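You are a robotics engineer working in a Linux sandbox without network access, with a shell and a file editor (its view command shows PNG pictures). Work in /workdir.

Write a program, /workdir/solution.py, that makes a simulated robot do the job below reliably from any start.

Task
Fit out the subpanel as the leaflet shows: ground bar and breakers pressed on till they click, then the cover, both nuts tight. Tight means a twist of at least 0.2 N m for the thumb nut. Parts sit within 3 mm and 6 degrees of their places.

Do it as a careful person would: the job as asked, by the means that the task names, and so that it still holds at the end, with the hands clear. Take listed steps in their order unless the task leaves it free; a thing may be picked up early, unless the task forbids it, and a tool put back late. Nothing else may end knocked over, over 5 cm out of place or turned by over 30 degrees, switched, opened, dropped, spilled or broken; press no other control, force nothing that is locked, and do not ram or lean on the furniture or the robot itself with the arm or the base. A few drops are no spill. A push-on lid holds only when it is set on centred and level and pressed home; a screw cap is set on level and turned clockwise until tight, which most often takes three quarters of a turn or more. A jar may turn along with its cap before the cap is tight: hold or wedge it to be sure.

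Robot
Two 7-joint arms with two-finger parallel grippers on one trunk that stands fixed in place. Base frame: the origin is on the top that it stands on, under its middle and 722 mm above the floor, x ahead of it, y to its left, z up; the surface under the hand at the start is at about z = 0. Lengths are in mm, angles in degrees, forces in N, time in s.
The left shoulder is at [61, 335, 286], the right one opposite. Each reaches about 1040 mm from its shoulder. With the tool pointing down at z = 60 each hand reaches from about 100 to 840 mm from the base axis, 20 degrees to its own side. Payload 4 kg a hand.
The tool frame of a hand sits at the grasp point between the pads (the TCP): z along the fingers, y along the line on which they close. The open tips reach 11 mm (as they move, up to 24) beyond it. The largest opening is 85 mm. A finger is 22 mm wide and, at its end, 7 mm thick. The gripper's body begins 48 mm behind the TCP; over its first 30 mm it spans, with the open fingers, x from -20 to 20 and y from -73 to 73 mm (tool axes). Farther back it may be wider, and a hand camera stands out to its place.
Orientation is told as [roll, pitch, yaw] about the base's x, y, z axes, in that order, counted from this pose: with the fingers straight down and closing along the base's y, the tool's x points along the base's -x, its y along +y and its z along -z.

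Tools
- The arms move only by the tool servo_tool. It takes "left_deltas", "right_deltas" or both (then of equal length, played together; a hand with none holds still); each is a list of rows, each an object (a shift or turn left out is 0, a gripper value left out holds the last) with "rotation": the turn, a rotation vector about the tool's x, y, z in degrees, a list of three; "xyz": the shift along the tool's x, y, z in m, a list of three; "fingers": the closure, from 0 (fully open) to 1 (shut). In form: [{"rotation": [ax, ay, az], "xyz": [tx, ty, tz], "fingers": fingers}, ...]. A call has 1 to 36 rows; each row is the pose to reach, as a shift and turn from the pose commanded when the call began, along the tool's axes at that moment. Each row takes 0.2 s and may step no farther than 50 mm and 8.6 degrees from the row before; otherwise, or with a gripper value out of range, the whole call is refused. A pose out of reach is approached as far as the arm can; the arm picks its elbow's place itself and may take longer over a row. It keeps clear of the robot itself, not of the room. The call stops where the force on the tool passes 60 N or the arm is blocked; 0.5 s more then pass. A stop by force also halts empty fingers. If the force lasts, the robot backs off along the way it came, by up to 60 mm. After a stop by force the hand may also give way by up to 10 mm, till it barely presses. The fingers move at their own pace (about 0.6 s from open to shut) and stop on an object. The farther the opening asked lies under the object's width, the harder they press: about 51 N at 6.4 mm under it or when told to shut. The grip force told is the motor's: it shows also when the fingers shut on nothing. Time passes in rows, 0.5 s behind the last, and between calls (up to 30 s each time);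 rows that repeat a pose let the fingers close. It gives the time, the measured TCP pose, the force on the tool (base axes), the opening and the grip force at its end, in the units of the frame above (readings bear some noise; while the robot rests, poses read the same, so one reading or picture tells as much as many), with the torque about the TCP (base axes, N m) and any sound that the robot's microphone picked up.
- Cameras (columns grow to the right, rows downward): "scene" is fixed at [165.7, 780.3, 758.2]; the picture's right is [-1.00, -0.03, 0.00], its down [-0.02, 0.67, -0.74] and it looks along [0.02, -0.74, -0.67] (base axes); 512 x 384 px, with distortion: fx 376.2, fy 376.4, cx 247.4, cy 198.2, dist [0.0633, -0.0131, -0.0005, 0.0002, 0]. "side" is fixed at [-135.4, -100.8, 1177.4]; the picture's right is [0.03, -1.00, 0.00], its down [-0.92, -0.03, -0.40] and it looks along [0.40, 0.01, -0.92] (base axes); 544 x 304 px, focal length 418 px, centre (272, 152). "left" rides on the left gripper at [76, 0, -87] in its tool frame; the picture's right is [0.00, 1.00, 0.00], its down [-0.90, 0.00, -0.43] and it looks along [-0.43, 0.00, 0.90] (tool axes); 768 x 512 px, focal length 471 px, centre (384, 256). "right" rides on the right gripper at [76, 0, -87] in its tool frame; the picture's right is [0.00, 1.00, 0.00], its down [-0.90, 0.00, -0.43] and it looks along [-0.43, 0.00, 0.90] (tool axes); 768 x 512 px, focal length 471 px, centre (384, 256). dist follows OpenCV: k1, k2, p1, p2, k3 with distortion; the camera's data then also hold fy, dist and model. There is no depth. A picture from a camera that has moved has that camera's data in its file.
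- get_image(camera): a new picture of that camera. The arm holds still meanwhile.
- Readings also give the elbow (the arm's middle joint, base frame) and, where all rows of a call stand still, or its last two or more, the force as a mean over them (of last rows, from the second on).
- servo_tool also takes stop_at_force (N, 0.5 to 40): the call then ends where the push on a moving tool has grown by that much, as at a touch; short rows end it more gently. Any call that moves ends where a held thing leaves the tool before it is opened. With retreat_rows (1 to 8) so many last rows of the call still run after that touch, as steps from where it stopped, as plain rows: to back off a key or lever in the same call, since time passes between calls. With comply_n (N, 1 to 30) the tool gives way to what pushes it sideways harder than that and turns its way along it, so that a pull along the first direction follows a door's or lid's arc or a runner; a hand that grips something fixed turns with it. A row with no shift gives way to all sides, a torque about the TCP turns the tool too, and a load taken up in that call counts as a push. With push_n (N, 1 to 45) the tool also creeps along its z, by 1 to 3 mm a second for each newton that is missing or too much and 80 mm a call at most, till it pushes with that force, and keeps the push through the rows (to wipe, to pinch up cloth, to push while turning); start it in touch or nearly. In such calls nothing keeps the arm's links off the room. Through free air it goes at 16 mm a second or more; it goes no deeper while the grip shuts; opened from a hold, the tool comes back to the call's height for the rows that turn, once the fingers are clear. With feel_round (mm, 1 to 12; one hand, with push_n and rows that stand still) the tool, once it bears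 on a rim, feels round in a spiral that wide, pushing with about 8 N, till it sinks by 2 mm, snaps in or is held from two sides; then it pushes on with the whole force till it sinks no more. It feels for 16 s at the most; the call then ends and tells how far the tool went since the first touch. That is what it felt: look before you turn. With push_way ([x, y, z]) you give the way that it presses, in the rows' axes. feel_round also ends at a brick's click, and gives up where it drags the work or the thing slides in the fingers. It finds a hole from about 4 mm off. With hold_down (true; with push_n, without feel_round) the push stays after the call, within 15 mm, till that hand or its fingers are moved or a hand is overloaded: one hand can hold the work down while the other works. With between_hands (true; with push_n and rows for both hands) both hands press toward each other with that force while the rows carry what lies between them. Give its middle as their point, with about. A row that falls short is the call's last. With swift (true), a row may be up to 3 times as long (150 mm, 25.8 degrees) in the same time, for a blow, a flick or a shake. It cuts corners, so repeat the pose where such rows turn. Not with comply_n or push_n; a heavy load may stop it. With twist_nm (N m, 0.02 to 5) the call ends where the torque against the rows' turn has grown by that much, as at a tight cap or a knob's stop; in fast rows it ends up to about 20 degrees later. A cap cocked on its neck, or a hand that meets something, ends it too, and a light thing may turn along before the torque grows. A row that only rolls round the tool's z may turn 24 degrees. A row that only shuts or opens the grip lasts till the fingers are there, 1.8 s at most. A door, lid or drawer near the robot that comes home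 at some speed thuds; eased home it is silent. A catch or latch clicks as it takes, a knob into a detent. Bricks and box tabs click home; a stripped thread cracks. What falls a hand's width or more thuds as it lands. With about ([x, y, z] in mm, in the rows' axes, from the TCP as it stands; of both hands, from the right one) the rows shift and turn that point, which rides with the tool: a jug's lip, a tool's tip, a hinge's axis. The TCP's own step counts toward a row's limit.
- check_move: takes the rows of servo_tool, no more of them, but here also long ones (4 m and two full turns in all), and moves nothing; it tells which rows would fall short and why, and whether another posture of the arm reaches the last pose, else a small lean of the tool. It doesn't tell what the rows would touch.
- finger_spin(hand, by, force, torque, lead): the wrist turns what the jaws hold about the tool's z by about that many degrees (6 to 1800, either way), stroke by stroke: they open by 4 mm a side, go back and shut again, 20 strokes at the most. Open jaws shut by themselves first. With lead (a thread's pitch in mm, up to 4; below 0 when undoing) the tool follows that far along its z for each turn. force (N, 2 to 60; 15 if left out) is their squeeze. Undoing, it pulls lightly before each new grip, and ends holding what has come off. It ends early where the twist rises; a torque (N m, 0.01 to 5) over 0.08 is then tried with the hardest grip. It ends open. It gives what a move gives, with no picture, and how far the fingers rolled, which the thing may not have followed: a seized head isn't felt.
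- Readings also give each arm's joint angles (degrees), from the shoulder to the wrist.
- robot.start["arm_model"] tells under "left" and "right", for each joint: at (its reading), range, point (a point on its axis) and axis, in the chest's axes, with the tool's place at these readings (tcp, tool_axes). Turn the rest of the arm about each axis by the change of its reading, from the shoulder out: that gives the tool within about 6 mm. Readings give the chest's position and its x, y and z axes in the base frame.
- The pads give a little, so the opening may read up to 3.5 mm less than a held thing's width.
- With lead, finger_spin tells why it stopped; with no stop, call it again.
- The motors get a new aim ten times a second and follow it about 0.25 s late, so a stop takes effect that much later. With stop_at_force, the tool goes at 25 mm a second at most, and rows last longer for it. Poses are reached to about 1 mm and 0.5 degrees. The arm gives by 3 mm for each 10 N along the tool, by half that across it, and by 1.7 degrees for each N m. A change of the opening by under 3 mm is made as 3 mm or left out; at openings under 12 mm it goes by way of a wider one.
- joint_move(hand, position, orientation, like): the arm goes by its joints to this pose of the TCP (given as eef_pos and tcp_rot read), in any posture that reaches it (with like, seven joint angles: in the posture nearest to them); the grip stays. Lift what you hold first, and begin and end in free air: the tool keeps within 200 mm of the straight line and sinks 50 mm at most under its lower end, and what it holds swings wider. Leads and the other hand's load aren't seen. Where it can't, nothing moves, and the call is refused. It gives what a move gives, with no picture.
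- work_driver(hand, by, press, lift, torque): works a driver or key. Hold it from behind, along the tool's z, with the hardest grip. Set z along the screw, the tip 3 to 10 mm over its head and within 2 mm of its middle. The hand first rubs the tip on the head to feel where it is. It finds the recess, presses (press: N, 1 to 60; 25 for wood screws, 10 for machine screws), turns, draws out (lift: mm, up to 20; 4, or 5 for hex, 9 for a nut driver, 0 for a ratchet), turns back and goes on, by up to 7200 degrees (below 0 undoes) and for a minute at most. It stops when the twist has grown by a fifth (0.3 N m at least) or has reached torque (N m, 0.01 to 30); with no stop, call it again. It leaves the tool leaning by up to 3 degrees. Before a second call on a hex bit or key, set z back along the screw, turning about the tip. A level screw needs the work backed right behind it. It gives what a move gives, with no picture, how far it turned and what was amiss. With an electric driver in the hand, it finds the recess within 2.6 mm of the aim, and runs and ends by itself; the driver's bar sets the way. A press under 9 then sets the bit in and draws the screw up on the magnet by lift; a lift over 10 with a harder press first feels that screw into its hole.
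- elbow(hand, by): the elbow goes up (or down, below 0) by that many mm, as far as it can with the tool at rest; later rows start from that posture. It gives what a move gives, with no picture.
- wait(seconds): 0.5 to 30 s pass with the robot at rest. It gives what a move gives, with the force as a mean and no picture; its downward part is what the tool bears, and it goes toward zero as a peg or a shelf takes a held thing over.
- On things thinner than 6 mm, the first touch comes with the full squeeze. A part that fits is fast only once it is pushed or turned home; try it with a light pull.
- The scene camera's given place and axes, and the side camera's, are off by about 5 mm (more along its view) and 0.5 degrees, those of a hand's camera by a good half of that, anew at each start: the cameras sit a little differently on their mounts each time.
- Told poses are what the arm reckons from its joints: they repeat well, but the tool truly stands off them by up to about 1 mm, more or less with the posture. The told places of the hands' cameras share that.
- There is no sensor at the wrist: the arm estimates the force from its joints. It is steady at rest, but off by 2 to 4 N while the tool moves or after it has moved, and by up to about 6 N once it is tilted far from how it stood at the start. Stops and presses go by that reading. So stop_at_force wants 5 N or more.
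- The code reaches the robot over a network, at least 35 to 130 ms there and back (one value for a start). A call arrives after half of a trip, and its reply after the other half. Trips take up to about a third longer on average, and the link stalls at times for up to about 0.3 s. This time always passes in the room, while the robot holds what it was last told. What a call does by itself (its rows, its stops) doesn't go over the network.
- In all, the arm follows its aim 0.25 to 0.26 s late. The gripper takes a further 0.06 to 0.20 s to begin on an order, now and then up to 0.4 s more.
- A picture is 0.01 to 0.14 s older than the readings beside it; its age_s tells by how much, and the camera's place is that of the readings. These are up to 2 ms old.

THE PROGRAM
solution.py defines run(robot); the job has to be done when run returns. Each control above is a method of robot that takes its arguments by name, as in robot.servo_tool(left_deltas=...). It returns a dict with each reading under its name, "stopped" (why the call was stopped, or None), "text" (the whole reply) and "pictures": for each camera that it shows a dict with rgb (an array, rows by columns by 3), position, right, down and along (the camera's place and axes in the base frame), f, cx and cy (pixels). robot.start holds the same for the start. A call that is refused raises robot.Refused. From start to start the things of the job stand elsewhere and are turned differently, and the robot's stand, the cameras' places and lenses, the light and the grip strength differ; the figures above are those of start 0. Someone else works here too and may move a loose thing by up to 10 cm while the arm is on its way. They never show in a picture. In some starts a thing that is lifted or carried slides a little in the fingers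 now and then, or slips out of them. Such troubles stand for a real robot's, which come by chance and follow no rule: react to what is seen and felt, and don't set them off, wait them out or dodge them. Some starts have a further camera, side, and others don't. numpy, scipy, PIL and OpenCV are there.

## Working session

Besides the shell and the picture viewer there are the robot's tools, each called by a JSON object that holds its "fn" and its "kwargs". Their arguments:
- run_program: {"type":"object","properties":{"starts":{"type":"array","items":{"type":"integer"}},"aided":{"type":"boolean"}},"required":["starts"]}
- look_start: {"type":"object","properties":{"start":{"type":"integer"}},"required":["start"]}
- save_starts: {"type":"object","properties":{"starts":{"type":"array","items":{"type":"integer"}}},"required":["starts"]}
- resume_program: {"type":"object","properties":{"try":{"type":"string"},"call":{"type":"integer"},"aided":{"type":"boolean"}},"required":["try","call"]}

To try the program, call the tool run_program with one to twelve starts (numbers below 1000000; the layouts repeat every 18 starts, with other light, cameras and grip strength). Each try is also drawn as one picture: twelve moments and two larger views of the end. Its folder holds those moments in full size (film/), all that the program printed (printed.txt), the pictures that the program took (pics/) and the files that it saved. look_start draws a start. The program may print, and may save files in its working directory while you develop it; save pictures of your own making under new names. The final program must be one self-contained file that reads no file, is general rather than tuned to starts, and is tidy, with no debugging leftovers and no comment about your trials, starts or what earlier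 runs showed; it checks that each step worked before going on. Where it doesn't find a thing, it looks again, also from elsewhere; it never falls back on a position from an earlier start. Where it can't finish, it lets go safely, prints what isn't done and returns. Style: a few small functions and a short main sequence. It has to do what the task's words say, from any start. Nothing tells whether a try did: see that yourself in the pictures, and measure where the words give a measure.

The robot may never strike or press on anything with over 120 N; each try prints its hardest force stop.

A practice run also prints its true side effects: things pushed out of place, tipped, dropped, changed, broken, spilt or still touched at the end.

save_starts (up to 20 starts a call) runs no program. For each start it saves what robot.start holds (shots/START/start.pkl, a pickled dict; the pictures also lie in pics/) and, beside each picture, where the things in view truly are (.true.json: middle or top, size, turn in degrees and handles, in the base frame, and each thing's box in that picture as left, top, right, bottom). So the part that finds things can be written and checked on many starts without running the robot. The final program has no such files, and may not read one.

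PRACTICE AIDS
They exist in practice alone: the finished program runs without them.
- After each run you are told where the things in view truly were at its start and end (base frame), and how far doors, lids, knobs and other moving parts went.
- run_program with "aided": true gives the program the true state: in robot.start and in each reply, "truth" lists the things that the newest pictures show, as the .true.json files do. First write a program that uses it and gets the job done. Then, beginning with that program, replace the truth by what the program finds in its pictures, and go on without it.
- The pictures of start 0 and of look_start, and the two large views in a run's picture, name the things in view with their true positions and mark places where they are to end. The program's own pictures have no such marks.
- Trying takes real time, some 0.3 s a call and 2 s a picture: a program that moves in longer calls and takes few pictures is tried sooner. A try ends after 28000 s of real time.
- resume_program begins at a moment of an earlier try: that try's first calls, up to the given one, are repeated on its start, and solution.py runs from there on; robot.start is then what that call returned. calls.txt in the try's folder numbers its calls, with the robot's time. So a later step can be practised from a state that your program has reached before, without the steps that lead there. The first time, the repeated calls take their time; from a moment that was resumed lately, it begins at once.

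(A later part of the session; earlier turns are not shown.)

```bash
cd /workdir && cat src/d_vision.py src/e_kinds.py
```

```text
# ---------------------------------------------------------------- seeing

# Log brightness against the bench nearby, log red/green and log green/blue.
SHADES = {'wood': (0, .16, .29), 'dark': (-.8, .02, .05), 'grey': (0, .01, .05),
          'red': (-.4, .85, .14), 'green': (-.35, -.57, .48), 'blue': (-.25, -.35, -.41),
          'paper': (.35, .06, .12), 'steel': (.3, .01, .05), 'hole': (-1.4, .05, .08),
          'black': (-1.1, .02, .05), 'rim': (.25, .01, .05), 'brass': (-.25, .24, .84)}
WOOD, BLACK, DARK, GREY, RED, GREEN, BLUE = range(7)
# How well a pixel with each label suits a surface of each colour.
SUITS = {'wood': (1, .3, .3, .4, .4, .4, .4), 'dark': (0, 1, 1, .4, .3, .3, .3),
         'black': (0, 1, .6, .2, .6, .6, .6), 'grey': (0, .2, .8, 1, 0, 0, 0),
         'paper': (0, .5, .6, 1, .3, .3, .3), 'steel': (.8, .5, .7, 1, 0, 0, 0),
         'red': (0, 0, 0, .3, 1, 0, 0), 'green': (0, 0, 0, .3, 0, 1, 0), 'blue': (0, 0, 0, .3, 0, 0, 1),
         'brass': (1, .3, .4, .2, .6, 1, 0)}
CELL = 8


def shades_of(rgb):
    """The picture in the terms of SHADES, levelled on the wood in it."""
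    log = np.log(cv2.GaussianBlur(rgb.astype(np.float32), (0, 0), .7) + 12)
    shades = np.dstack([log.mean(2), -np.diff(log)])
    coarse = cv2.resize(shades, None, fx=1 / CELL, fy=1 / CELL, interpolation=cv2.INTER_AREA)
    wood = (norm(coarse[..., 1:] - SHADES['wood'][1:]) < .11) & (coarse[..., 0] > 4.2)
    typical = np.median(coarse[wood], 0) if wood.mean() > .03 else np.add(SHADES['wood'], (4.85, 0, 0))
    excess, share = (cv2.GaussianBlur(layer.astype(np.float32), (0, 0), 7)
                     for layer in (wood * (coarse[..., 0] - typical[0]), wood))
    shades[..., 0] -= cv2.resize(excess / (share + .03), rgb.shape[1::-1])
    return (shades - typical + SHADES['wood']).astype(np.float32)


def labels_of(shades):
    bright, redness, warmth = cv2.split(shades)
    woody = redness + warmth > .29
    return np.select([redness - .5 * warmth > .38, warmth - 1.5 * redness > .6, redness + warmth < -.3,
                      bright < -.85, bright < np.where(woody, -.7, -.4), woody],
                     [RED, GREEN, BLUE, BLACK, DARK, WOOD], GREY).astype(np.uint8)


def tones_of(shades):
    """Shades on a linear scale, on which a blurred edge stays in its place."""
    tones = shades * np.float32(2)
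    tones[..., 0] = 1
    return tones * np.exp(shades[..., :1])


class Model(Body):
    """A body with what it takes to match it in pictures."""

    def __init__(self, solids):
        super().__init__(solids)
        self.colours = np.array([colour for _, colour in solids] + ['wood'])
        self.tones = tones_of(np.array([SHADES[colour] for colour in self.colours]))
        self.corners = np.vstack([rings.reshape(-1, 3) for rings, _ in solids])
        self.low, self.high = self.corners.min(0), self.corners.max(0)
        self.middle = (self.low + self.high) / 2
        edges = []
        for rings, _ in solids:
            points, directions = edge_points(rings)
            radius = min(2, .14 * np.ptp(rings, (0, 1)).min()) * (len(rings[0]) == 4)
            edges.append((points, directions, radius * np.sign(points - rings.mean((0, 1))) * (directions == 0)))
        self.points, self.directions, self.bevels = map(np.vstack, zip(*edges))

    def contour(self, eye):
        """The edge points as they are seen from the eye, drawn in where the edges are rounded."""
        normals = unit(np.cross(self.directions, self.points - eye) + 1e-9)
        height = (normals * self.bevels).sum(1)
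        inset = np.sign(height) * np.maximum(np.abs(height) - np.abs(self.bevels).max(1), 0)
        return self.points - inset[:, None] * normals

    def seen(self, view, place, pixels):
        """The depth and the solid at these pixels; the solid is -1 beside the model."""
        camera = inv(place) @ view.place
        depth, solid = self.cast(camera[:3, 3], view.rays(pixels) @ camera[:3, :3].T)
        return depth, np.where(np.isfinite(depth), solid, -1)


class View:
    """A picture of a hand camera, and how deep it is clear of the solids in the way."""

    def __init__(self, picture, hand, in_the_way):
        self.hand = hand
        self.told = frame(squared(np.c_[picture['right'], picture['down'], picture['along']]),
                          picture['position'])
        self.focal, self.centre = picture['f'], np.array([picture['cx'], picture['cy']]) - .5
        shades = shades_of(picture['rgb'])
        self.tones, self.labels = tones_of(shades), labels_of(shades)
        self.size = np.array(self.labels.shape[::-1])
        self.clear = np.full(self.size[::-1] // CELL, 1e4, np.float32)
        self.clear = self.behind(in_the_way).clear

    @property
    def place(self):
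        return self.told @ self.hand.mount

    def rays(self, pixels):
        return np.c_[(pixels - self.centre) / self.focal, np.ones(len(pixels))]

    def project(self, points, mount=np.eye(4)):
        local = at(inv(self.place @ mount), points)
        return local[:, :2] / np.maximum(local[:, 2:], 1) * self.focal + self.centre, local[:, 2]

    def at_height(self, pixels, height):
        rays, origin = self.rays(pixels) @ self.place[:3, :3].T, self.place[:3, 3]
        return origin + rays * (height - origin[2]) / np.minimum(rays[:, 2:], -1e-3)

    def behind(self, solids):
        """The same view with more solids in the way."""
        if not solids:
            return self
        cells = np.indices(self.clear.shape)[::-1].reshape(2, -1).T
        rays = self.rays((cells + .5) * CELL) @ self.place[:3, :3].T
        depth = Body(solids).cast(self.place[:3, 3], rays)[0].reshape(self.clear.shape)
        view = copy(self)
        view.clear = np.minimum(self.clear, cv2.erode(depth.astype(np.float32), np.ones((3, 3))))
        return view

    def shows(self, pixels, depth):
        column, row = np.moveaxis(np.clip(pixels, 0, self.size - 1).astype(int) // CELL, -1, 0)
        inside = ((pixels > 3) & (pixels < self.size - 4)).all(-1)
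        return inside & (depth > 20) & (self.clear[row, column] > depth - 12)

    def sample(self, layer, pixels):
        column, row = np.moveaxis(np.clip(pixels + .5, 0, self.size - 1).astype(int), -1, 0)
        return layer[row, column]

    def label_at(self, pixels):
        return self.sample(self.labels, pixels)

    def blobs(self, labels, least, most):
        """Middles of the patches with these labels whose area on the bench lies between the limits."""
        mask = cv2.morphologyEx(np.isin(self.labels, labels).astype(np.uint8), cv2.MORPH_CLOSE, np.ones((7, 7)))
        mask = cv2.morphologyEx(mask, cv2.MORPH_OPEN, np.ones((3, 3)))
        _, _, stats, middles = cv2.connectedComponentsWithStats(mask)
        depth = self.project(self.at_height(middles[1:], 10))[1]
        area = stats[1:, cv2.CC_STAT_AREA] * (depth / self.focal) ** 2
        return middles[1:][(area > least) & (area < most) & (depth < 1100) & self.shows(middles[1:], depth - 50)]


def overlap(view, model, place, play=0):
    """How well the model's colours suit the picture, and the place, shifted by up to `play` cells."""
    corners, depth = view.project(at(place, model.corners))
    low, high = corners.min(0), corners.max(0)
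    cell = np.sqrt(np.prod(high - low)) / 22
    if depth.min() < 30 or not 0.5 < cell < 60:
        return 0, place
    grid = np.stack(np.meshgrid(*map(np.arange, low - 1.5 * cell, high + 2 * cell, [cell] * 2)), 2)
    hit, solid = model.seen(view, place, grid.reshape(-1, 2))
    near = cv2.dilate((solid >= 0).reshape(grid.shape[:2]).astype(np.uint8), np.ones((4, 4))).ravel() > 0
    shifts = np.array(list(product(range(-play, play + 1), repeat=2))) * cell
    pixels = grid.reshape(-1, 2)[near] + shifts[:, None]
    shown = view.shows(pixels, np.minimum(hit[near], depth.mean()))
    labels, colours = view.label_at(pixels), model.colours[solid[near]]
    scores = []
    for colour in set(colours) & set(SUITS):
        chosen = colours == colour
        suited = np.array(SUITS[colour])[labels[:, chosen]]
        scores.append(np.where(shown[:, chosen], suited, .6).mean(1))
    scores = np.mean(scores, 0)
    middle = at(place, [model.middle])
    shift = view.at_height(view.project(middle)[0] + shifts[scores.argmax()], middle[0, 2]) - middle
    return scores.max(), pose(*shift[0]) @ place


def bare(view, model, place):
    """Whether the picture shows the bench where the model's solid colours should be."""
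    corners = view.project(at(place, model.corners))[0]
    pixels = np.array(list(product(*np.linspace(corners.min(0), corners.max(0), 30).T)))
    depth, solid = model.seen(view, place, pixels)
    inside = (solid >= 0) & (model.colours[solid] != 'steel')
    wood = view.shows(pixels, depth) & (view.label_at(pixels) == WOOD)
    return wood[inside].sum() > .45 * inside.sum()


def outline(view, model, place):
    """Edge points that cleanly part two colours here: point, pixel, normal, contrast, share in sight."""
    pixels, depth = view.project(at(place, model.points))
    along = view.project(at(place, model.points + model.directions))[0] - pixels
    normals = unit(along[:, ::-1] * [-1, 1] + 1e-9)
    index = np.flatnonzero((model.seen(view, place, pixels)[0] > depth - 1)
                           & (norm(along) * depth > .3 * view.focal))
    solids = np.array([model.seen(view, place, (pixels + side * normals)[index])[1] for side in (-.4, .4, -1.6, 1.6)])
    tones = model.tones[solids]
    contrast, wider = tones[1] - tones[0], tones[3] - tones[2]
    clean = norm(wider - contrast) < .5 * norm(contrast)
    contrast[np.isin(model.colours[solids[:2]], ('steel', 'wood')).all(0)] = 0      # a mirror: any contrast
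    chosen = clean & view.shows(pixels[index], depth[index])
    points = model.contour(at(inv(place), view.place[:3, 3]))[index[chosen]]
    share = chosen.sum() / max(clean.sum(), 1)
    return points, view.project(at(place, points))[0], normals[index[chosen]], contrast[chosen], share


def find_edges(view, model, place, reach):
    """Follows the outline's normals to the picture's edges: model points, pixels, normals, count sought."""
    points, pixels, normals, contrast, _ = outline(view, model, place)
    if not len(points):
        return points, pixels, normals, 0
    offsets = np.arange(-reach - 2, reach + 2.1, .5)
    lines = (pixels[:, None] + offsets[:, None] * normals[:, None]).astype(np.float32)
    profile = cv2.remap(view.tones, lines, None, cv2.INTER_LINEAR, borderMode=cv2.BORDER_REPLICATE)
    rise, offsets = profile[:, 4:] - profile[:, :-4], offsets[3:-3]
    rise = np.where(contrast.any(1)[:, None], (rise * unit(contrast + 1e-9)[:, None]).sum(2), norm(rise))
    before, here, after = rise[:, :-2], rise[:, 1:-1], rise[:, 2:]
    peaks = here * (here >= np.maximum(before, after))
    best = np.arange(len(points)), (peaks * np.exp(-.5 * (offsets / reach) ** 2)).argmax(1)
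    found = offsets[best[1]] + .25 * ((before - after) / np.minimum(before - 2 * here + after, -1e-6))[best]
    good = peaks[best] > .03 + .08 * norm(contrast)
    return points[good], (pixels + found[:, None] * normals)[good], normals[good], len(points)


def fit(views, model, place, spread, pivot=None, reaches=(6, 4, 2), mount_spread=0):
    """Moves the model onto the pictures' edges; `spread` is the doubt in each of the pivot's six ways.

    Returns its place, the share of its outline that was met and a correction of the camera's mount.
    """
    pivot = pose(*at(place, model.middle)) if pivot is None else pivot
    scale = np.r_[spread, np.broadcast_to(mount_spread, 6)].astype(float)
    free = np.flatnonzero(scale)

    def frames(values):
        step = np.zeros(12)
        step[free] = values * scale[free]
        return pivot @ screw(step[:6]) @ inv(pivot) @ place, screw(step[6:])

    def misses(values):
        moved, mount = frames(values)
        return np.concatenate([((view.project(at(moved, points), mount)[0] - pixels) * normals).sum(1)
                               for view, (points, pixels, normals, _) in zip(views, edges)])

    def costs(values, soft):
        scaled = misses(values) / soft
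        return np.r_[soft * np.sign(scaled) * np.sqrt(np.log1p(scaled ** 2)), values]

    values = np.zeros(len(free))
    for reach in reaches:
        moved, mount = frames(values)
        edges = [find_edges(view, model, view.place @ inv(view.place @ mount) @ moved, reach) for view in views]
        values = least_squares(costs, values, args=[reach / 3], max_nfev=8).x
    near = .9 + .4 * views[0].focal / norm(views[0].place[:3, 3] - pivot[:3, 3])
    met = (np.abs(misses(values)) < near).sum() / (sum(edge[3] for edge in edges) + 10)
    return frames(values)[0], met, frames(values)[1]


# ---------------------------------------------------------------- seeing a thing that lies askew, on any background

EYES = Rotation.random(150, 0).apply(Z)


@cache
def aspects(model):
    """As seen from each of the EYES: edge points, their directions, face points and how labels suit these."""
    dice, found = np.random.default_rng(0), []
    for eye in model.middle + 400 * EYES:
        edges = dice.choice(np.flatnonzero(model.cast(eye, model.points - eye)[0] > .998), 90)
        rays = dice.uniform(model.low, model.high, (1500, 3)) - eye
        depth, solid = model.cast(eye, rays)
        colours = np.where(np.isfinite(depth), model.colours[solid], '')
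        counts = Counter(colours)
        odds = np.array([counts[colour] ** -.5 * (colour in SUITS) for colour in colours])
        faces = dice.choice(len(rays), 60, p=odds / odds.sum())
        found.append((model.points[edges], model.directions[edges], eye + (rays * depth[:, None])[faces],
                      [SUITS[colour] for colour in colours[faces]]))
    return list(map(np.array, zip(*found)))


def grain(view, blur):
    """The strength and the doubled direction of the edges round each pixel, as a complex number."""
    light = view.tones[..., :1]
    shades = cv2.GaussianBlur(np.dstack([np.log(light), view.tones[..., 1:] / light / 4]), (0, 0), .8)
    down, right = np.gradient(shades, axis=(0, 1))
    squares = (right + 1j * down) ** 2
    field = squares.sum(2) / (np.abs(squares).sum(2) + .03 ** 2)
    return cv2.GaussianBlur(np.dstack([field.real, field.imag]), (0, 0), blur) @ [1, 1j] * np.hypot(1, blur / 1.6)


def likeness(view, model, places, blur):
    """For each place, how well the picture has edges on the model's edges and its colours on its faces."""
    def pixels(points):
        local = points @ cameras[:, :3, :3].swapaxes(1, 2) + cameras[:, None, :3, 3]
        return local[..., :2] / local[..., 2:] * view.focal + view.centre

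    cameras, field = inv(view.place) @ places, grain(view, blur)
    nearest = ((inv(cameras)[:, :3, 3] - model.middle) @ EYES.T).argmax(1)
    edges, directions, faces, suits = (part[nearest] for part in aspects(model))
    along = unit(pixels(edges + directions) - pixels(edges) + 1e-9) @ [1, 1j]
    support = -(view.sample(field, pixels(edges)) * along.conj() ** 2).real
    suited = np.take_along_axis(suits, view.label_at(pixels(faces))[..., None], 2)
    clutter = np.abs(view.sample(field, pixels(faces)))
    return (support.clip(None, .7).mean(1) / .7 - clutter.mean(1) / 2) * suited.mean((1, 2))


def crossings(views, labels, areas):
    """Points at which the rays to patches with these labels meet, in any two views."""
    rays = [(view.place[:3, 3], view.place[:3, :3] @ ray)
            for view in views for ray in view.rays(view.blobs(labels, *areas))]
    for (first, way), (second, other) in combinations(rays, 2):
        if norm(second - first) > 50:
            lengths = np.linalg.lstsq(np.c_[way, -other], second - first, None)[0]
            ends = np.array([first + lengths[0] * way, second + lengths[1] * other])
            if norm(ends[0] - ends[1]) < 10 and -20 < ends[0, 2] < 140:
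                yield ends.mean(0)

# ---------------------------------------------------------------- finding and gripping each sort of thing

ALL_ROUND = range(-165, 181, 15)


class Grasp:
    """A way to hold a thing: the tool's pose in the thing's frame, and the width between the pads."""

    def __init__(self, tool, width, lean=0):
        self.tool, self.width, self.lean = tool, width, lean

    def suits(self, place):
        """Whether it comes from above, with the pads side by side, at a thing in this place."""
        _, closing, way = place[2, :3] @ self.tool[:3, :3]
        return way < -.47 and abs(closing) < .6


def grasp_pair(tip, closing, way, width, lean):
    """The two grasps, half a turn apart, that bring the fingertips to this point from this way."""
    return [Grasp(frame(np.c_[sign * np.cross(closing, way), sign * closing, way], tip - tip_reach(width) * way),
                  width, abs(lean)) for sign in (1, -1)]


def grasps(solids, centre, room, closing, width, leans=ALL_ROUND):
    """Grasps through a centre, as deep as the palm and the room for the fingertips around it allow."""
    corners = np.vstack([rings.reshape(-1, 3) for rings, _ in solids]) - centre
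    body, pads, found = Body(solids), skin_points(fingers(width + 6)[:2], 4), []
    for lean in leans:
        way = turn(closing, lean) @ (Y if closing[2] else -Z)
        ahead = np.abs(way) > .1
        spare = np.subtract(room, 11 * np.abs(np.cross(closing, way)))[ahead] / np.abs(way[ahead])
        depth = min(*spare, 52 + (corners @ way).min(), 12)
        found += grasp_pair(centre + depth * way, closing, way, width, lean)
    return [grasp for grasp in found if body.distance(at(grasp.tool, pads)).min() > 0]


class Kind:
    """A sort of thing: its shape, the ways it rests, and the patch of colour that gives it away."""

    def __init__(self, name, solids, rests, labels, areas, anchor, hull=None, yaws=24,
                 spread=(8, 8, 0, 0, 0, 10)):
        self.name, self.model, self.hull = name, Model(solids), hull or solids[:3]
        self.labels, self.areas, self.anchor, self.spread = labels, areas, anchor, spread
        self.yaws = np.arange(yaws) * 360 / yaws
        self.skin = skin_points(self.hull, 30)
        self.rests = [self.raised(pose(pitch=pitch, roll=roll) @ pose(*-self.model.middle), 0)
                      for pitch, roll in rests]
        self.fitting, self.carrying = [], []

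    def raised(self, place, height):
        """The place shifted so that the thing's lowest point is at this height."""
        return pose(z=height - at(place, self.model.corners)[:, 2].min()) @ place

    def match(self, view, guess):
        """A guess refined in the view, and how well it matches there, from 0 to 1."""
        place, met, _ = fit([view], self.model, guess, self.spread, reaches=(10, 5, 2))
        return place, met * overlap(view, self.model, place)[0]

    def find_at(self, view, pixel):
        """The place that best explains a patch of this kind's colour, and how well."""
        guesses = []
        for rest, yaw in product(self.rests, self.yaws):
            place = pose(yaw=yaw) @ rest
            anchor = at(place, self.anchor)
            place = pose(*view.at_height(pixel[None], anchor[2])[0] - anchor) @ place
            guesses.append(overlap(view, self.model, place, play=2))
        guesses.sort(key=lambda guess: -guess[0])
        guesses = [overlap(view, self.model, place, play=3) for _, place in guesses[:5]]
        matches = [self.match(view, place) for score, place in guesses if score > .68]
        return max(matches, key=lambda match: match[1], default=(None, 0))

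    def find_askew(self, views, point):
        """The place, any way up, that best explains a patch of this kind's colour at the point, and how well."""
        dice, centre = np.random.default_rng(0), pose(*self.model.middle)
        places = np.array([pose(*point, yaw) @ frame(rest[:3, :3]) @ pose(*np.negative(self.anchor))
                           for rest, yaw in product(self.rests, range(0, 360, 6))])
        for size in (5, 3.5, 2.5, 1.8, 1.2, .8, .5, .3):
            steps = dice.normal(0, size, (4000, 6)) * dice.random((4000, 1)) * [1.5, 1.5, 1.5, 4, 4, 4]
            pivots = pose(*self.anchor) if size > 2 else centre
            places = places[np.arange(4000) % len(places)] @ pivots @ [screw(step) for step in steps] @ inv(pivots)
            scores = np.mean([likeness(view, self.model, places, .8 + size) for view in views], 0)
            places = places[np.argsort(-scores)[:int(20 + 60 * size)]]
        return places[0], scores.max()


def breaker_kind(name, colour, label):
    solids = breaker(colour)
    kind = Kind(name, solids, [(0, 0), (90, 0), (-90, 0), (0, 90), (0, -90)], [label], (40, 2200), (0, -6.5, 68))
    half = kind.model.high[0]
    kind.fitting = grasps(solids, (0, 0, 56), (99, 99, 7), Y, 42, (0, 8, -8))
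    for closing, width in ((Y, 72), (X, 2 * half)):
        kind.carrying += grasps(solids, (0, 0, 26), (half - 3, 33, 23), closing, width)
    for shoulder in (-35, 35):
        kind.carrying += grasps(solids, (0, shoulder, 24), (half - 3, 11, 99), Z, 48)
    return kind


def bar_kind():
    solids = bar()
    kind = Kind('ground bar', solids, [(0, 0), (90, 0), (-90, 0), (0, 96), (0, -96), (0, 180)],
                [GREEN], (100, 4500), (0, 0, 6), solids[:2])
    kind.fitting = grasps(kind.hull, (0, 0, 27), (57, 99, 4), Y, 12, (0, 8, -8))
    kind.carrying = (grasps(kind.hull, (0, 0, 22), (57, 99, 7), Y, 12)
                     + grasps(kind.hull, (0, 0, 16), (57, 5, 99), Z, 32))
    return kind


def nut_kind():
    kind = Kind('thumb nut', nut(), [(0, 0), (0, 90), (120, 90), (240, 90), (0, 180)], [BLACK, DARK],
                (280, 1400), (0, 0, 10), [block(13, 13, (0, 18))], 12)
    for spin, lean in product(turn(Z, range(0, 180, 30)), [5, -5, 10, -10, *ALL_ROUND]):
        way = turn(Y, lean) @ -Z
        room = np.array([10.5, 0, 3.5 if way[2] > 0 else 6.5 if abs(lean) < 15 else 9])
        tip = 12 * Z + np.sign(way.round(3)) * (room - 11 * np.abs(np.cross(Y, way)))
        (kind.fitting if abs(lean) < 15 else kind.carrying).extend(
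            grasp_pair(spin @ tip, spin @ Y, spin @ way, 26, lean))
    return kind


def cover_kind():
    solids = cover()
    kind = Kind('cover', solids, [(0, 0)], [GREEN, RED, BLUE], (1500, 6000), (0, 36.5, -10),
                [block(145, 85, (0, 2)), solids[-1]], 72, (8, 8, 8, 4, 4, 4))
    kind.fitting = grasps(solids[-1:], (0, 11.8, 15), (99, 99, 7.5), Y, 12, (0, 15, -15))
    for closing, width in ((Y, 12), (X, 59)):
        kind.carrying += grasps(solids[-1:], (0, 11.8, 15), (99, 99, 10), closing, width, range(-50, 51, 10))
    return kind


BREAKERS = {'green': breaker_kind('40 A breaker', 'green', GREEN),
            'red': breaker_kind('20 A breaker', 'red', RED),
            'blue': breaker_kind('15 A breaker', 'blue', BLUE)}
BAR, NUT, COVER = bar_kind(), nut_kind(), cover_kind()
BOX = Kind('box', box(), [(0, 0)], [BLACK], (7000, 35000), (0, -26, 15), box_hull(), 60)


def find_leaflet(views, box_place):
    """The leaflet's place behind the box: where its board hides the bench and its surround does not."""
    xs, ys = np.linspace(-195, 195, 7), np.linspace(15, 280, 6)
    board = at(LEAFLET_BOARD, [(x, y, 0) for x, y in product(xs, ys)])
    surround = np.vstack([at(LEAFLET_BOARD, [(x, y, 0) for x, y in product((-250, -225, 225, 250), ys[:4])]),
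                          list(product(xs, (-110, -130), [0]))])
    points, woody = np.vstack([board, surround]), np.arange(len(board) + len(surround)) >= len(board)
    best, dice = np.array([0, 370, 0.]), np.random.default_rng(0)
    for scale in (1, .4, .15, .06):
        tries = best + dice.normal(0, scale * np.array([150, 80, 10]), (1200, 3))
        places = [box_place @ pose(x, y, 0, yaw) for x, y, yaw in tries]
        spread, votes = np.vstack([at(place, points) for place in places]), 0
        for view in views:
            pixels, depth = view.project(spread)
            agrees = (view.label_at(pixels) == WOOD) == np.tile(woody, len(tries))
            votes = votes + np.where(agrees, 1, -2) * view.shows(pixels, depth)
        winner = votes.reshape(len(tries), -1).sum(1).argmax()
        best = tries[winner]
    return places[winner]


def find_top(views):
    """Corners of an area that is surely bench: the hull of the largest patch that all views show as wood."""
    grid = np.stack(np.meshgrid(np.arange(-300, 1200, 6), np.arange(-1000, 1000, 6), [0.]), 3)[:, :, 0]
    wood, other = False, False
    for view in views:
        pixels, depth = view.project(grid.reshape(-1, 3))
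        shown, woody = view.shows(pixels, depth) & (depth < 900), view.label_at(pixels) == WOOD
        wood, other = wood | shown & woody, other | shown & ~woody
    mask = cv2.erode((wood & ~other).reshape(grid.shape[:2]).astype(np.uint8), np.ones((3, 3)))
    _, patches, stats, _ = cv2.connectedComponentsWithStats(mask)
    largest = patches == 1 + stats[1:, cv2.CC_STAT_AREA].argmax()
    return cv2.convexHull(np.float32(grid[largest][:, :2]))[:, 0]
```

```bash
cd /workdir && cat src/f_hand.py src/g_bench.py
```

```text
# ---------------------------------------------------------------- moving a hand

HOVER = 105                                 # height of a carried thing's underside


class Hand:
    """One arm with its gripper and its camera."""

    def __init__(self, robot, side, readings):
        self.robot, self.side, self.readings = robot, side, readings
        self.arm = Arm(robot.start['arm_model'][side], robot.start['chest position'])
        self.aim = self.pose
        self.mount = np.eye(4)              # the camera's true place against its told one
        self.box = None                     # the box's place as this arm reckons it
        self.held = None                    # the thing in the fingers, placed in the tool's frame
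        self.planned = None                 # the grasp by which it was taken
        self.clicked = False

    @property
    def pose(self):
        roll, pitch, yaw = self.readings[self.side + '_tcp_rot']
        return pose(*self.readings[self.side + '_eef_pos'], yaw, pitch, roll) @ DOWN

    @property
    def angles(self):
        return np.array(self.readings[self.side + '_joint angles'], float)

    @property
    def width(self):
        return float(np.clip(self.readings[self.side + '_width'], 0, FULL_OPEN))

    @property
    def force(self):
        return np.array(self.readings[self.side + '_contact_force'], float)

    def grasp(self):
        """The grasp as it truly is."""
        return Grasp(inv(self.held.place), self.width)

    def solids(self):
        return self.arm.links(self.angles) + placed(PALM + fingers(self.width), self.pose)

    def call(self, control, **arguments):
        try:
            reply = getattr(self.robot, control)(**arguments)
        except self.robot.Refused as refusal:
            raise Refusal(f'{control} was refused: {refusal}') from None
        self.readings.update(reply)
        self.clicked |= bool(re.search('heard.*(snap|click)', reply['text']))
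        if self.held and control != 'get_image' and 'left the tool' in (reply['stopped'] or ''):
            self.aim = self.pose
            raise Setback(f'the {self.held.kind.name} slipped out')
        return reply

    def servo(self, rows, **options):
        return self.call('servo_tool', **{self.side + '_deltas': rows}, **options)

    def open(self, width):
        closure = float(np.clip(1 - width / FULL_OPEN, 0, 1))
        self.servo([{'fingers': closure}] * 2)

    def slide(self, target, stride=20, **options):
        """Moves the tool in a straight line, by so many mm a row."""
        start, step = self.aim, step_between(self.aim, target)
        count = int(min(36, max(norm(step[:3]) / stride, norm(step[3:]) / 5) + 1))
        rows = [{'xyz': (part[:3] / 1000).tolist(), 'rotation': part[3:].tolist()}
                for part in np.linspace(0, step, count + 1)[1:]]
        reply = self.servo(rows, **options)
        self.aim = target
        if reply['stopped'] and "on the row's line" in reply['stopped']:
            gone = step_between(start, self.pose)
            self.aim = start @ screw(step * np.clip(gone @ step / (step @ step + 1e-9), 0, 1))
        elif reply['stopped']:
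            self.aim = self.pose
        return reply

    def reach(self, target, **options):
        """A straight move that has to arrive."""
        stopped = self.slide(target, **options)['stopped']
        if stopped or norm(step_between(self.pose, target)) > 6:
            raise Setback(f'the {self.side} hand did not arrive: {stopped or "it fell short"}')

    def rise(self):
        """Goes straight up till the fingers and what they hold are clear of the bench's things."""
        solids = placed(fingers(self.width) + (self.held.solids() if self.held else []), self.pose)
        lowest = min(rings[..., 2].min() for rings, _ in solids)
        if lowest < HOVER - 5:
            self.slide(pose(z=HOVER - lowest) @ self.pose, stride=10)

    def settle(self, target):
        """Takes out what the held thing lags sideways behind the place aimed at."""
        for _ in range(4):
            lag = (target - self.pose @ self.held.place)[:2, 3]
            if not .3 < norm(lag) < 5:
                return
            self.slide(pose(*.8 * lag) @ self.aim)

    def feel_in(self):
        """Feels round for the way in, with the held thing bearing on a rim, and follows it down."""
        self.servo([{}] * 2, push_n=10, feel_round=3)
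        self.aim = self.pose

    def spin(self, degrees, **options):
        """Turns what is between the fingers; returns how far they rolled and why they stopped."""
        reply = self.call('finger_spin', hand=self.side, by=degrees, **options)
        self.aim = self.pose
        rolled = re.search(r'rolled\D*(\d+)', reply['text'])
        return int(rolled[1]) if rolled else 0, reply['stopped'] or ''

    def height_over(self, place):
        """How far the held thing is above this place."""
        return self.pose[2, 3] - (place @ inv(self.held.place))[2, 3]

    def travel(self, stops):
        """Moves by the joints through the stops, in pieces short enough to be taken straight."""
        for start, end in zip(stops, stops[1:]):
            for angles in np.linspace(start, end, int(np.abs(end - start).max() / 55) + 2)[1:]:
                target = self.arm.tool_pose(angles)
                rpy = Rotation.from_matrix((target @ DOWN)[:3, :3]).as_euler('xyz', degrees=True)
                reply = self.call('joint_move', hand=self.side, position=target[:3, 3].tolist(),
                                  orientation=rpy.tolist(), like=angles.tolist())
                self.aim = self.pose if reply['stopped'] else target
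                if reply['stopped']:
                    raise Setback(f'the {self.side} arm was stopped: {reply["stopped"]}')

    def strain(self, angles):
        """How awkward each row of joint angles is."""
        return np.abs(angles[:, [0, 2, 4]]) @ [.5, .7, .4] + 3 * np.maximum(15 - self.arm.leeway(angles), 0)

    def effort(self, angles):
        """A rank for rows of joint angles: a short way there, and an easy posture."""
        way = np.abs(angles - self.angles)
        return .4 * way.max(1) + .1 * way.sum(1) + self.strain(angles)

# ---------------------------------------------------------------- knowing the bench

NEAR_ROOM = np.array([(x, side * y) for x, y in ((540, 252), (312, 480), (-300, 480)) for side in (-1, 1)])
SURVEY = [(330, 130), (680, 160), (380, 520), (60, 560), (40, 140)]     # mirrored for the right hand
ROUND_BOX = [((100, 30), 400, 90), ((-90, -30), 250, 180), ((-100, 30), 400, 270), ((90, -30), 250, 0)]
ASKEW_MATCH, FAIR_MATCH, GOOD_MATCH, SURE_MATCH = .3, .42, .52, .62


class Thing:
    def __init__(self, kind, place, score=1., askew=False):
        self.kind, self.place, self.score = kind, place, score
        self.askew = askew                  # it does not lie flat on the bench
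        self.misses = Counter()             # failed tries to take it, by hand and grasp

    @property
    def middle(self):
        return at(self.place, self.kind.model.middle)

    def solids(self):
        return placed(self.kind.hull, self.place)


def solids_of(things):
    return [solid for thing in things for solid in thing.solids()]


def walls_round(points, yaws):
    """Walls, facing these ways, round points on the bench."""
    return [block(((points @ pose(yaw=yaw)[:2, 0]).max(), 3000), 3000, 3000, place=pose(yaw=yaw)) for yaw in yaws]


def camera_tools(target, distance, lean):
    """Tool poses from which the camera looks at the target, leaning by so much."""
    return [pose(*target, yaw=bearing, pitch=lean) @ pose(z=distance) @ DOWN @ pose(yaw=roll) @ inv(CAMERA)
            for bearing, roll in product(range(0, 360, 30), (0, 90, 180, 270) if lean else (0,))]


class Bench:
    """The two hands, and what they have seen."""

    def __init__(self, robot, parts):
        readings = dict(robot.start)
        self.hands = [Hand(robot, side, readings) for side in ('left', 'right')]
        self.wanted = list(parts)           # the kinds of the parts that are not fitted yet
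        self.loose, self.fixed, self.leaflet = [], [], []
        self.top = None                     # corners of the bench top
        self.walls = walls_round(NEAR_ROOM, range(0, 360, 45))
        self.clues = []                     # points near which parts went missing
        self.rest = []                      # the room that the cover's rest may take
        self.box = None

    def other(self, hand):
        return self.hands[hand is self.hands[0]]

    def spots(self, margin, spacing=30):
        """A grid of points on the bench top, so far from its edges."""
        grid = product(range(-90, 1000, spacing), range(-810, 900, spacing))
        return np.array([(x, y, 8.) for x, y in grid if cv2.pointPolygonTest(self.top, (x, y), True) > margin])

    def obstacles(self, without=None):
        things = [thing for thing in self.loose + self.fixed if thing is not without]
        return MAST + self.walls + self.leaflet + solids_of(things)

    def space(self, hand):
        """The room for long moves, which keep well above the bench."""
        floor = block(3000, 3000, 290 if self.box is None else 55)
        obstacles = self.obstacles() + self.other(hand).solids() + [floor]
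        return Space(hand.arm, obstacles, hand.width, hand.held.solids() if hand.held else ())

    def go(self, hand, postures):
        """Moves the arm to the easiest of these postures to which there is a way."""
        space = self.space(hand)
        for posture in postures[np.argsort(hand.effort(postures))][:3]:
            for detour in range(3):
                if not (stops := space.route(hand.angles, posture, detour)):
                    break
                with suppress(Refusal):
                    return hand.travel(stops)
        raise Impasse(f'the {hand.side} arm found no free way')

    def park(self, hand):
        if np.abs(hand.angles - REST_POSTURE)[:6].max() > 15:
            self.go(hand, np.r_[REST_POSTURE[:6], np.clip(hand.angles[6], -120, 120)][None])

    def picture(self, hand):
        picture = hand.call('get_image', camera=hand.side)['pictures'][hand.side]
        in_the_way = MAST + self.other(hand).solids() + hand.arm.links(hand.angles)[:3]
        return View(picture, hand, in_the_way + placed(fingers(hand.width), hand.pose))

    def view_of(self, hand, target, distance, heading=None):
        """A picture of the target, with the camera standing out toward the heading; or None."""
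        self.park(self.other(hand))
        if hand.width < FULL_OPEN - 5:
            hand.open(FULL_OPEN)
        space = self.space(hand)
        for lean in (0, 15, 30, 42):
            tools = [tool for tool in camera_tools(target, distance / np.cos(np.radians(lean)), lean)
                     if tool[2, 2] < -.4 and (heading is None or at(pose(yaw=-heading), tool[:3, 0])[0] > .6)]
            postures = np.vstack([np.zeros((0, 7))] + [hand.arm.postures(tool) for tool in tools])
            if len(postures) and (room := space.room(postures)).max() > 10:
                with suppress(Setback):
                    self.go(hand, postures[room > 10])
                    return self.picture(hand)
        return None

    def fixtures(self):
        return self.leaflet + [block(145, 85, (0, 66), place=self.box)] + solids_of(self.fixed[1:])

    def recognise(self, view):
        """Brings the loose things up to date: checks those known, looks for others, returns those seen."""
        view = view.behind(self.fixtures())
        seen = [thing for thing in list(self.loose) if thing.askew or self.confirm(view, thing)]
        view = view.behind(solids_of(thing for thing in seen if thing.score > SURE_MATCH and thing.kind is not NUT))
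        for kind in dict.fromkeys(self.wanted):
            for pixel in view.blobs(kind.labels, *kind.areas):
                place, score = kind.find_at(view, pixel)
                if score > GOOD_MATCH and outline(view, kind.model, place)[4] > .55:
                    seen.append(self.admit(Thing(kind, place, score), seen))
        return [thing for thing in self.loose if thing in seen]

    def confirm(self, view, thing):
        """Refines a known thing's place if the view shows it; forgets it if the view shows bare bench."""
        kind = thing.kind
        if outline(view, kind.model, thing.place)[4] > .3:
            view = view.behind(solids_of(other for other in self.loose if other is not thing))
            if outline(view, kind.model, thing.place)[4] > .55:
                place, score = kind.match(view, thing.place)
                if score > FAIR_MATCH:
                    thing.place, thing.score = place, score
                    return True
            if bare(view, kind.model, thing.place):
                self.lose(thing)
        return False

    def lose(self, thing):
        self.loose.remove(thing)
        self.clues.append(thing.middle)

    def doubt(self, thing):
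        """Forgets a thing that lay askew, as no later picture would correct its place."""
        if thing.askew:
            self.lose(thing)

    def admit(self, new, seen):
        """Takes in a thing just found, unless a better match lies there; returns it as it is kept."""
        rivals = [thing for thing in self.loose if norm(thing.middle - new.middle) < 35]
        if any(new.score < min(thing.score, 1 if thing in seen else SURE_MATCH) + .05 for thing in rivals):
            return None
        kept = next((thing for thing in rivals if thing.kind is new.kind), new)
        kept.place, kept.score, kept.askew = new.place, new.score, new.askew
        self.loose = [thing for thing in self.loose if thing not in rivals] + [kept]
        if new.kind is COVER and not self.rest:
            self.rest = [peg(*new.middle[:2], 250, (0, 30))]
        return kept

    def missing(self):
        return list(Counter(self.wanted) - Counter(thing.kind for thing in self.loose))

    def recognise_askew(self, views, kind):
        """Looks for one thing of this kind that lies in the box, on it or against something."""
        known, tried, best = Body(MAST + solids_of(self.loose + self.fixed[1:])), [], (None, ASKEW_MATCH)
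        for point in crossings(views, kind.labels, kind.areas):
            if known.distance(point) > 0 and all(norm(point - other) > 10 for other in tried):
                tried.append(point)
                place, score = kind.find_askew([view for view in views if view.shows(*view.project(point[None]))], point)
                if score > best[1] and known.distance(at(place, kind.model.middle)) > 3:
                    best = place, score
        if best[0] is not None:
            self.loose.append(Thing(kind, best[0], GOOD_MATCH, askew=True))

    def inspect(self, point, sides):
        """Looks for the missing parts round a point, from so many sides."""
        views = []
        for bearing in range(0, 360, 360 // sides):
            target = at(pose(*point[:2], yaw=bearing), (80 * (sides > 1), 0, 0))
            for hand in sorted(self.hands, key=lambda hand: abs(norm(hand.arm.shoulder - point) - 500)):
                if self.missing() and (view := self.view_of(hand, target, 400)):
                    self.recognise(view)
                    views.append(view)
                    break
        for kind in self.missing():
            self.recognise_askew(views, kind)

    def search(self, kinds):
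        """Looks for missing parts where they last were, and for those of these kinds all over."""
        clues, self.clues = self.clues[::-1][:3], []
        for clue in clues:
            self.inspect(clue, 3)
        lacking = set(kinds) - {thing.kind for thing in self.loose}
        middle = self.box[:3, 3]
        spots = sorted(self.spots(0, 230), key=lambda spot: norm(spot - (clues + [middle])[0]))
        stations = [(middle, 3)] * bool(clues) + [(spot, 1) for spot in spots] * bool(clues or lacking or kinds[1:])
        for point, sides in stations + [(spot, 3) for spot in [middle] + spots] * bool(lacking):
            if set(kinds) & set(self.missing()):
                self.inspect(point, sides)

    def survey(self):
        """Looks over the bench from high up, and finds the box, the leaflet and the parts."""
        for hand in self.hands:
            hand.reach(pose(z=max(0, 400 - hand.pose[2, 3])) @ hand.pose)
        views, boxes = [], []
        for heading in (None, 90, 270):
            for (hand, side), (x, y) in product(zip(self.hands, (1, -1)), SURVEY):
                if view := self.view_of(hand, (x, side * y, 0), 520, heading):
                    views.append(view)
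                    boxes += [BOX.find_at(view, pixel) for pixel in view.blobs(BOX.labels, *BOX.areas)]
            self.box, score = max(boxes, key=lambda match: match[1], default=(None, 0))
            if score > GOOD_MATCH:
                break
            self.box = None
        else:
            raise Setback('the box was not found')
        self.fixed.append(Thing(BOX, self.box))
        self.top = find_top(views)
        yaw = np.degrees(np.arctan2(self.box[1, 0], self.box[0, 0]))
        self.walls = walls_round(np.vstack([NEAR_ROOM, self.top]), yaw + np.arange(0, 360, 90))
        self.leaflet = placed(LEAFLET, find_leaflet([view.behind(self.fixtures()) for view in views], self.box))
        views = [view for hand in self.hands for view in self.calibrate(hand)] + views
        for view in views[::-1]:
            self.recognise(view)

    def calibrate(self, hand):
        """Measures the camera's mount and the box together, from pictures all round the box."""
        views = []
        for swing in (0, 45, 90):
            for (x, y), distance, heading in ROUND_BOX:
                if view := self.view_of(hand, at(self.box, (x, y, 30)), distance + swing / 2, heading + swing):
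                    views.append(view)
            if len(views) > 2:
                hand.box, met, mount = fit([view.behind(self.leaflet) for view in views], BOX.model, self.box,
                                           (5, 5, .3, .05, .05, 1), None, (16, 10, 6, 4, 2, 2), (3, 3, 3, .3, .3, .3))
                if met > SURE_MATCH:
                    hand.mount = mount
                    self.box = self.fixed[0].place = hand.box
                    return views
        raise Setback(f'the {hand.side} camera could not measure the box')
```

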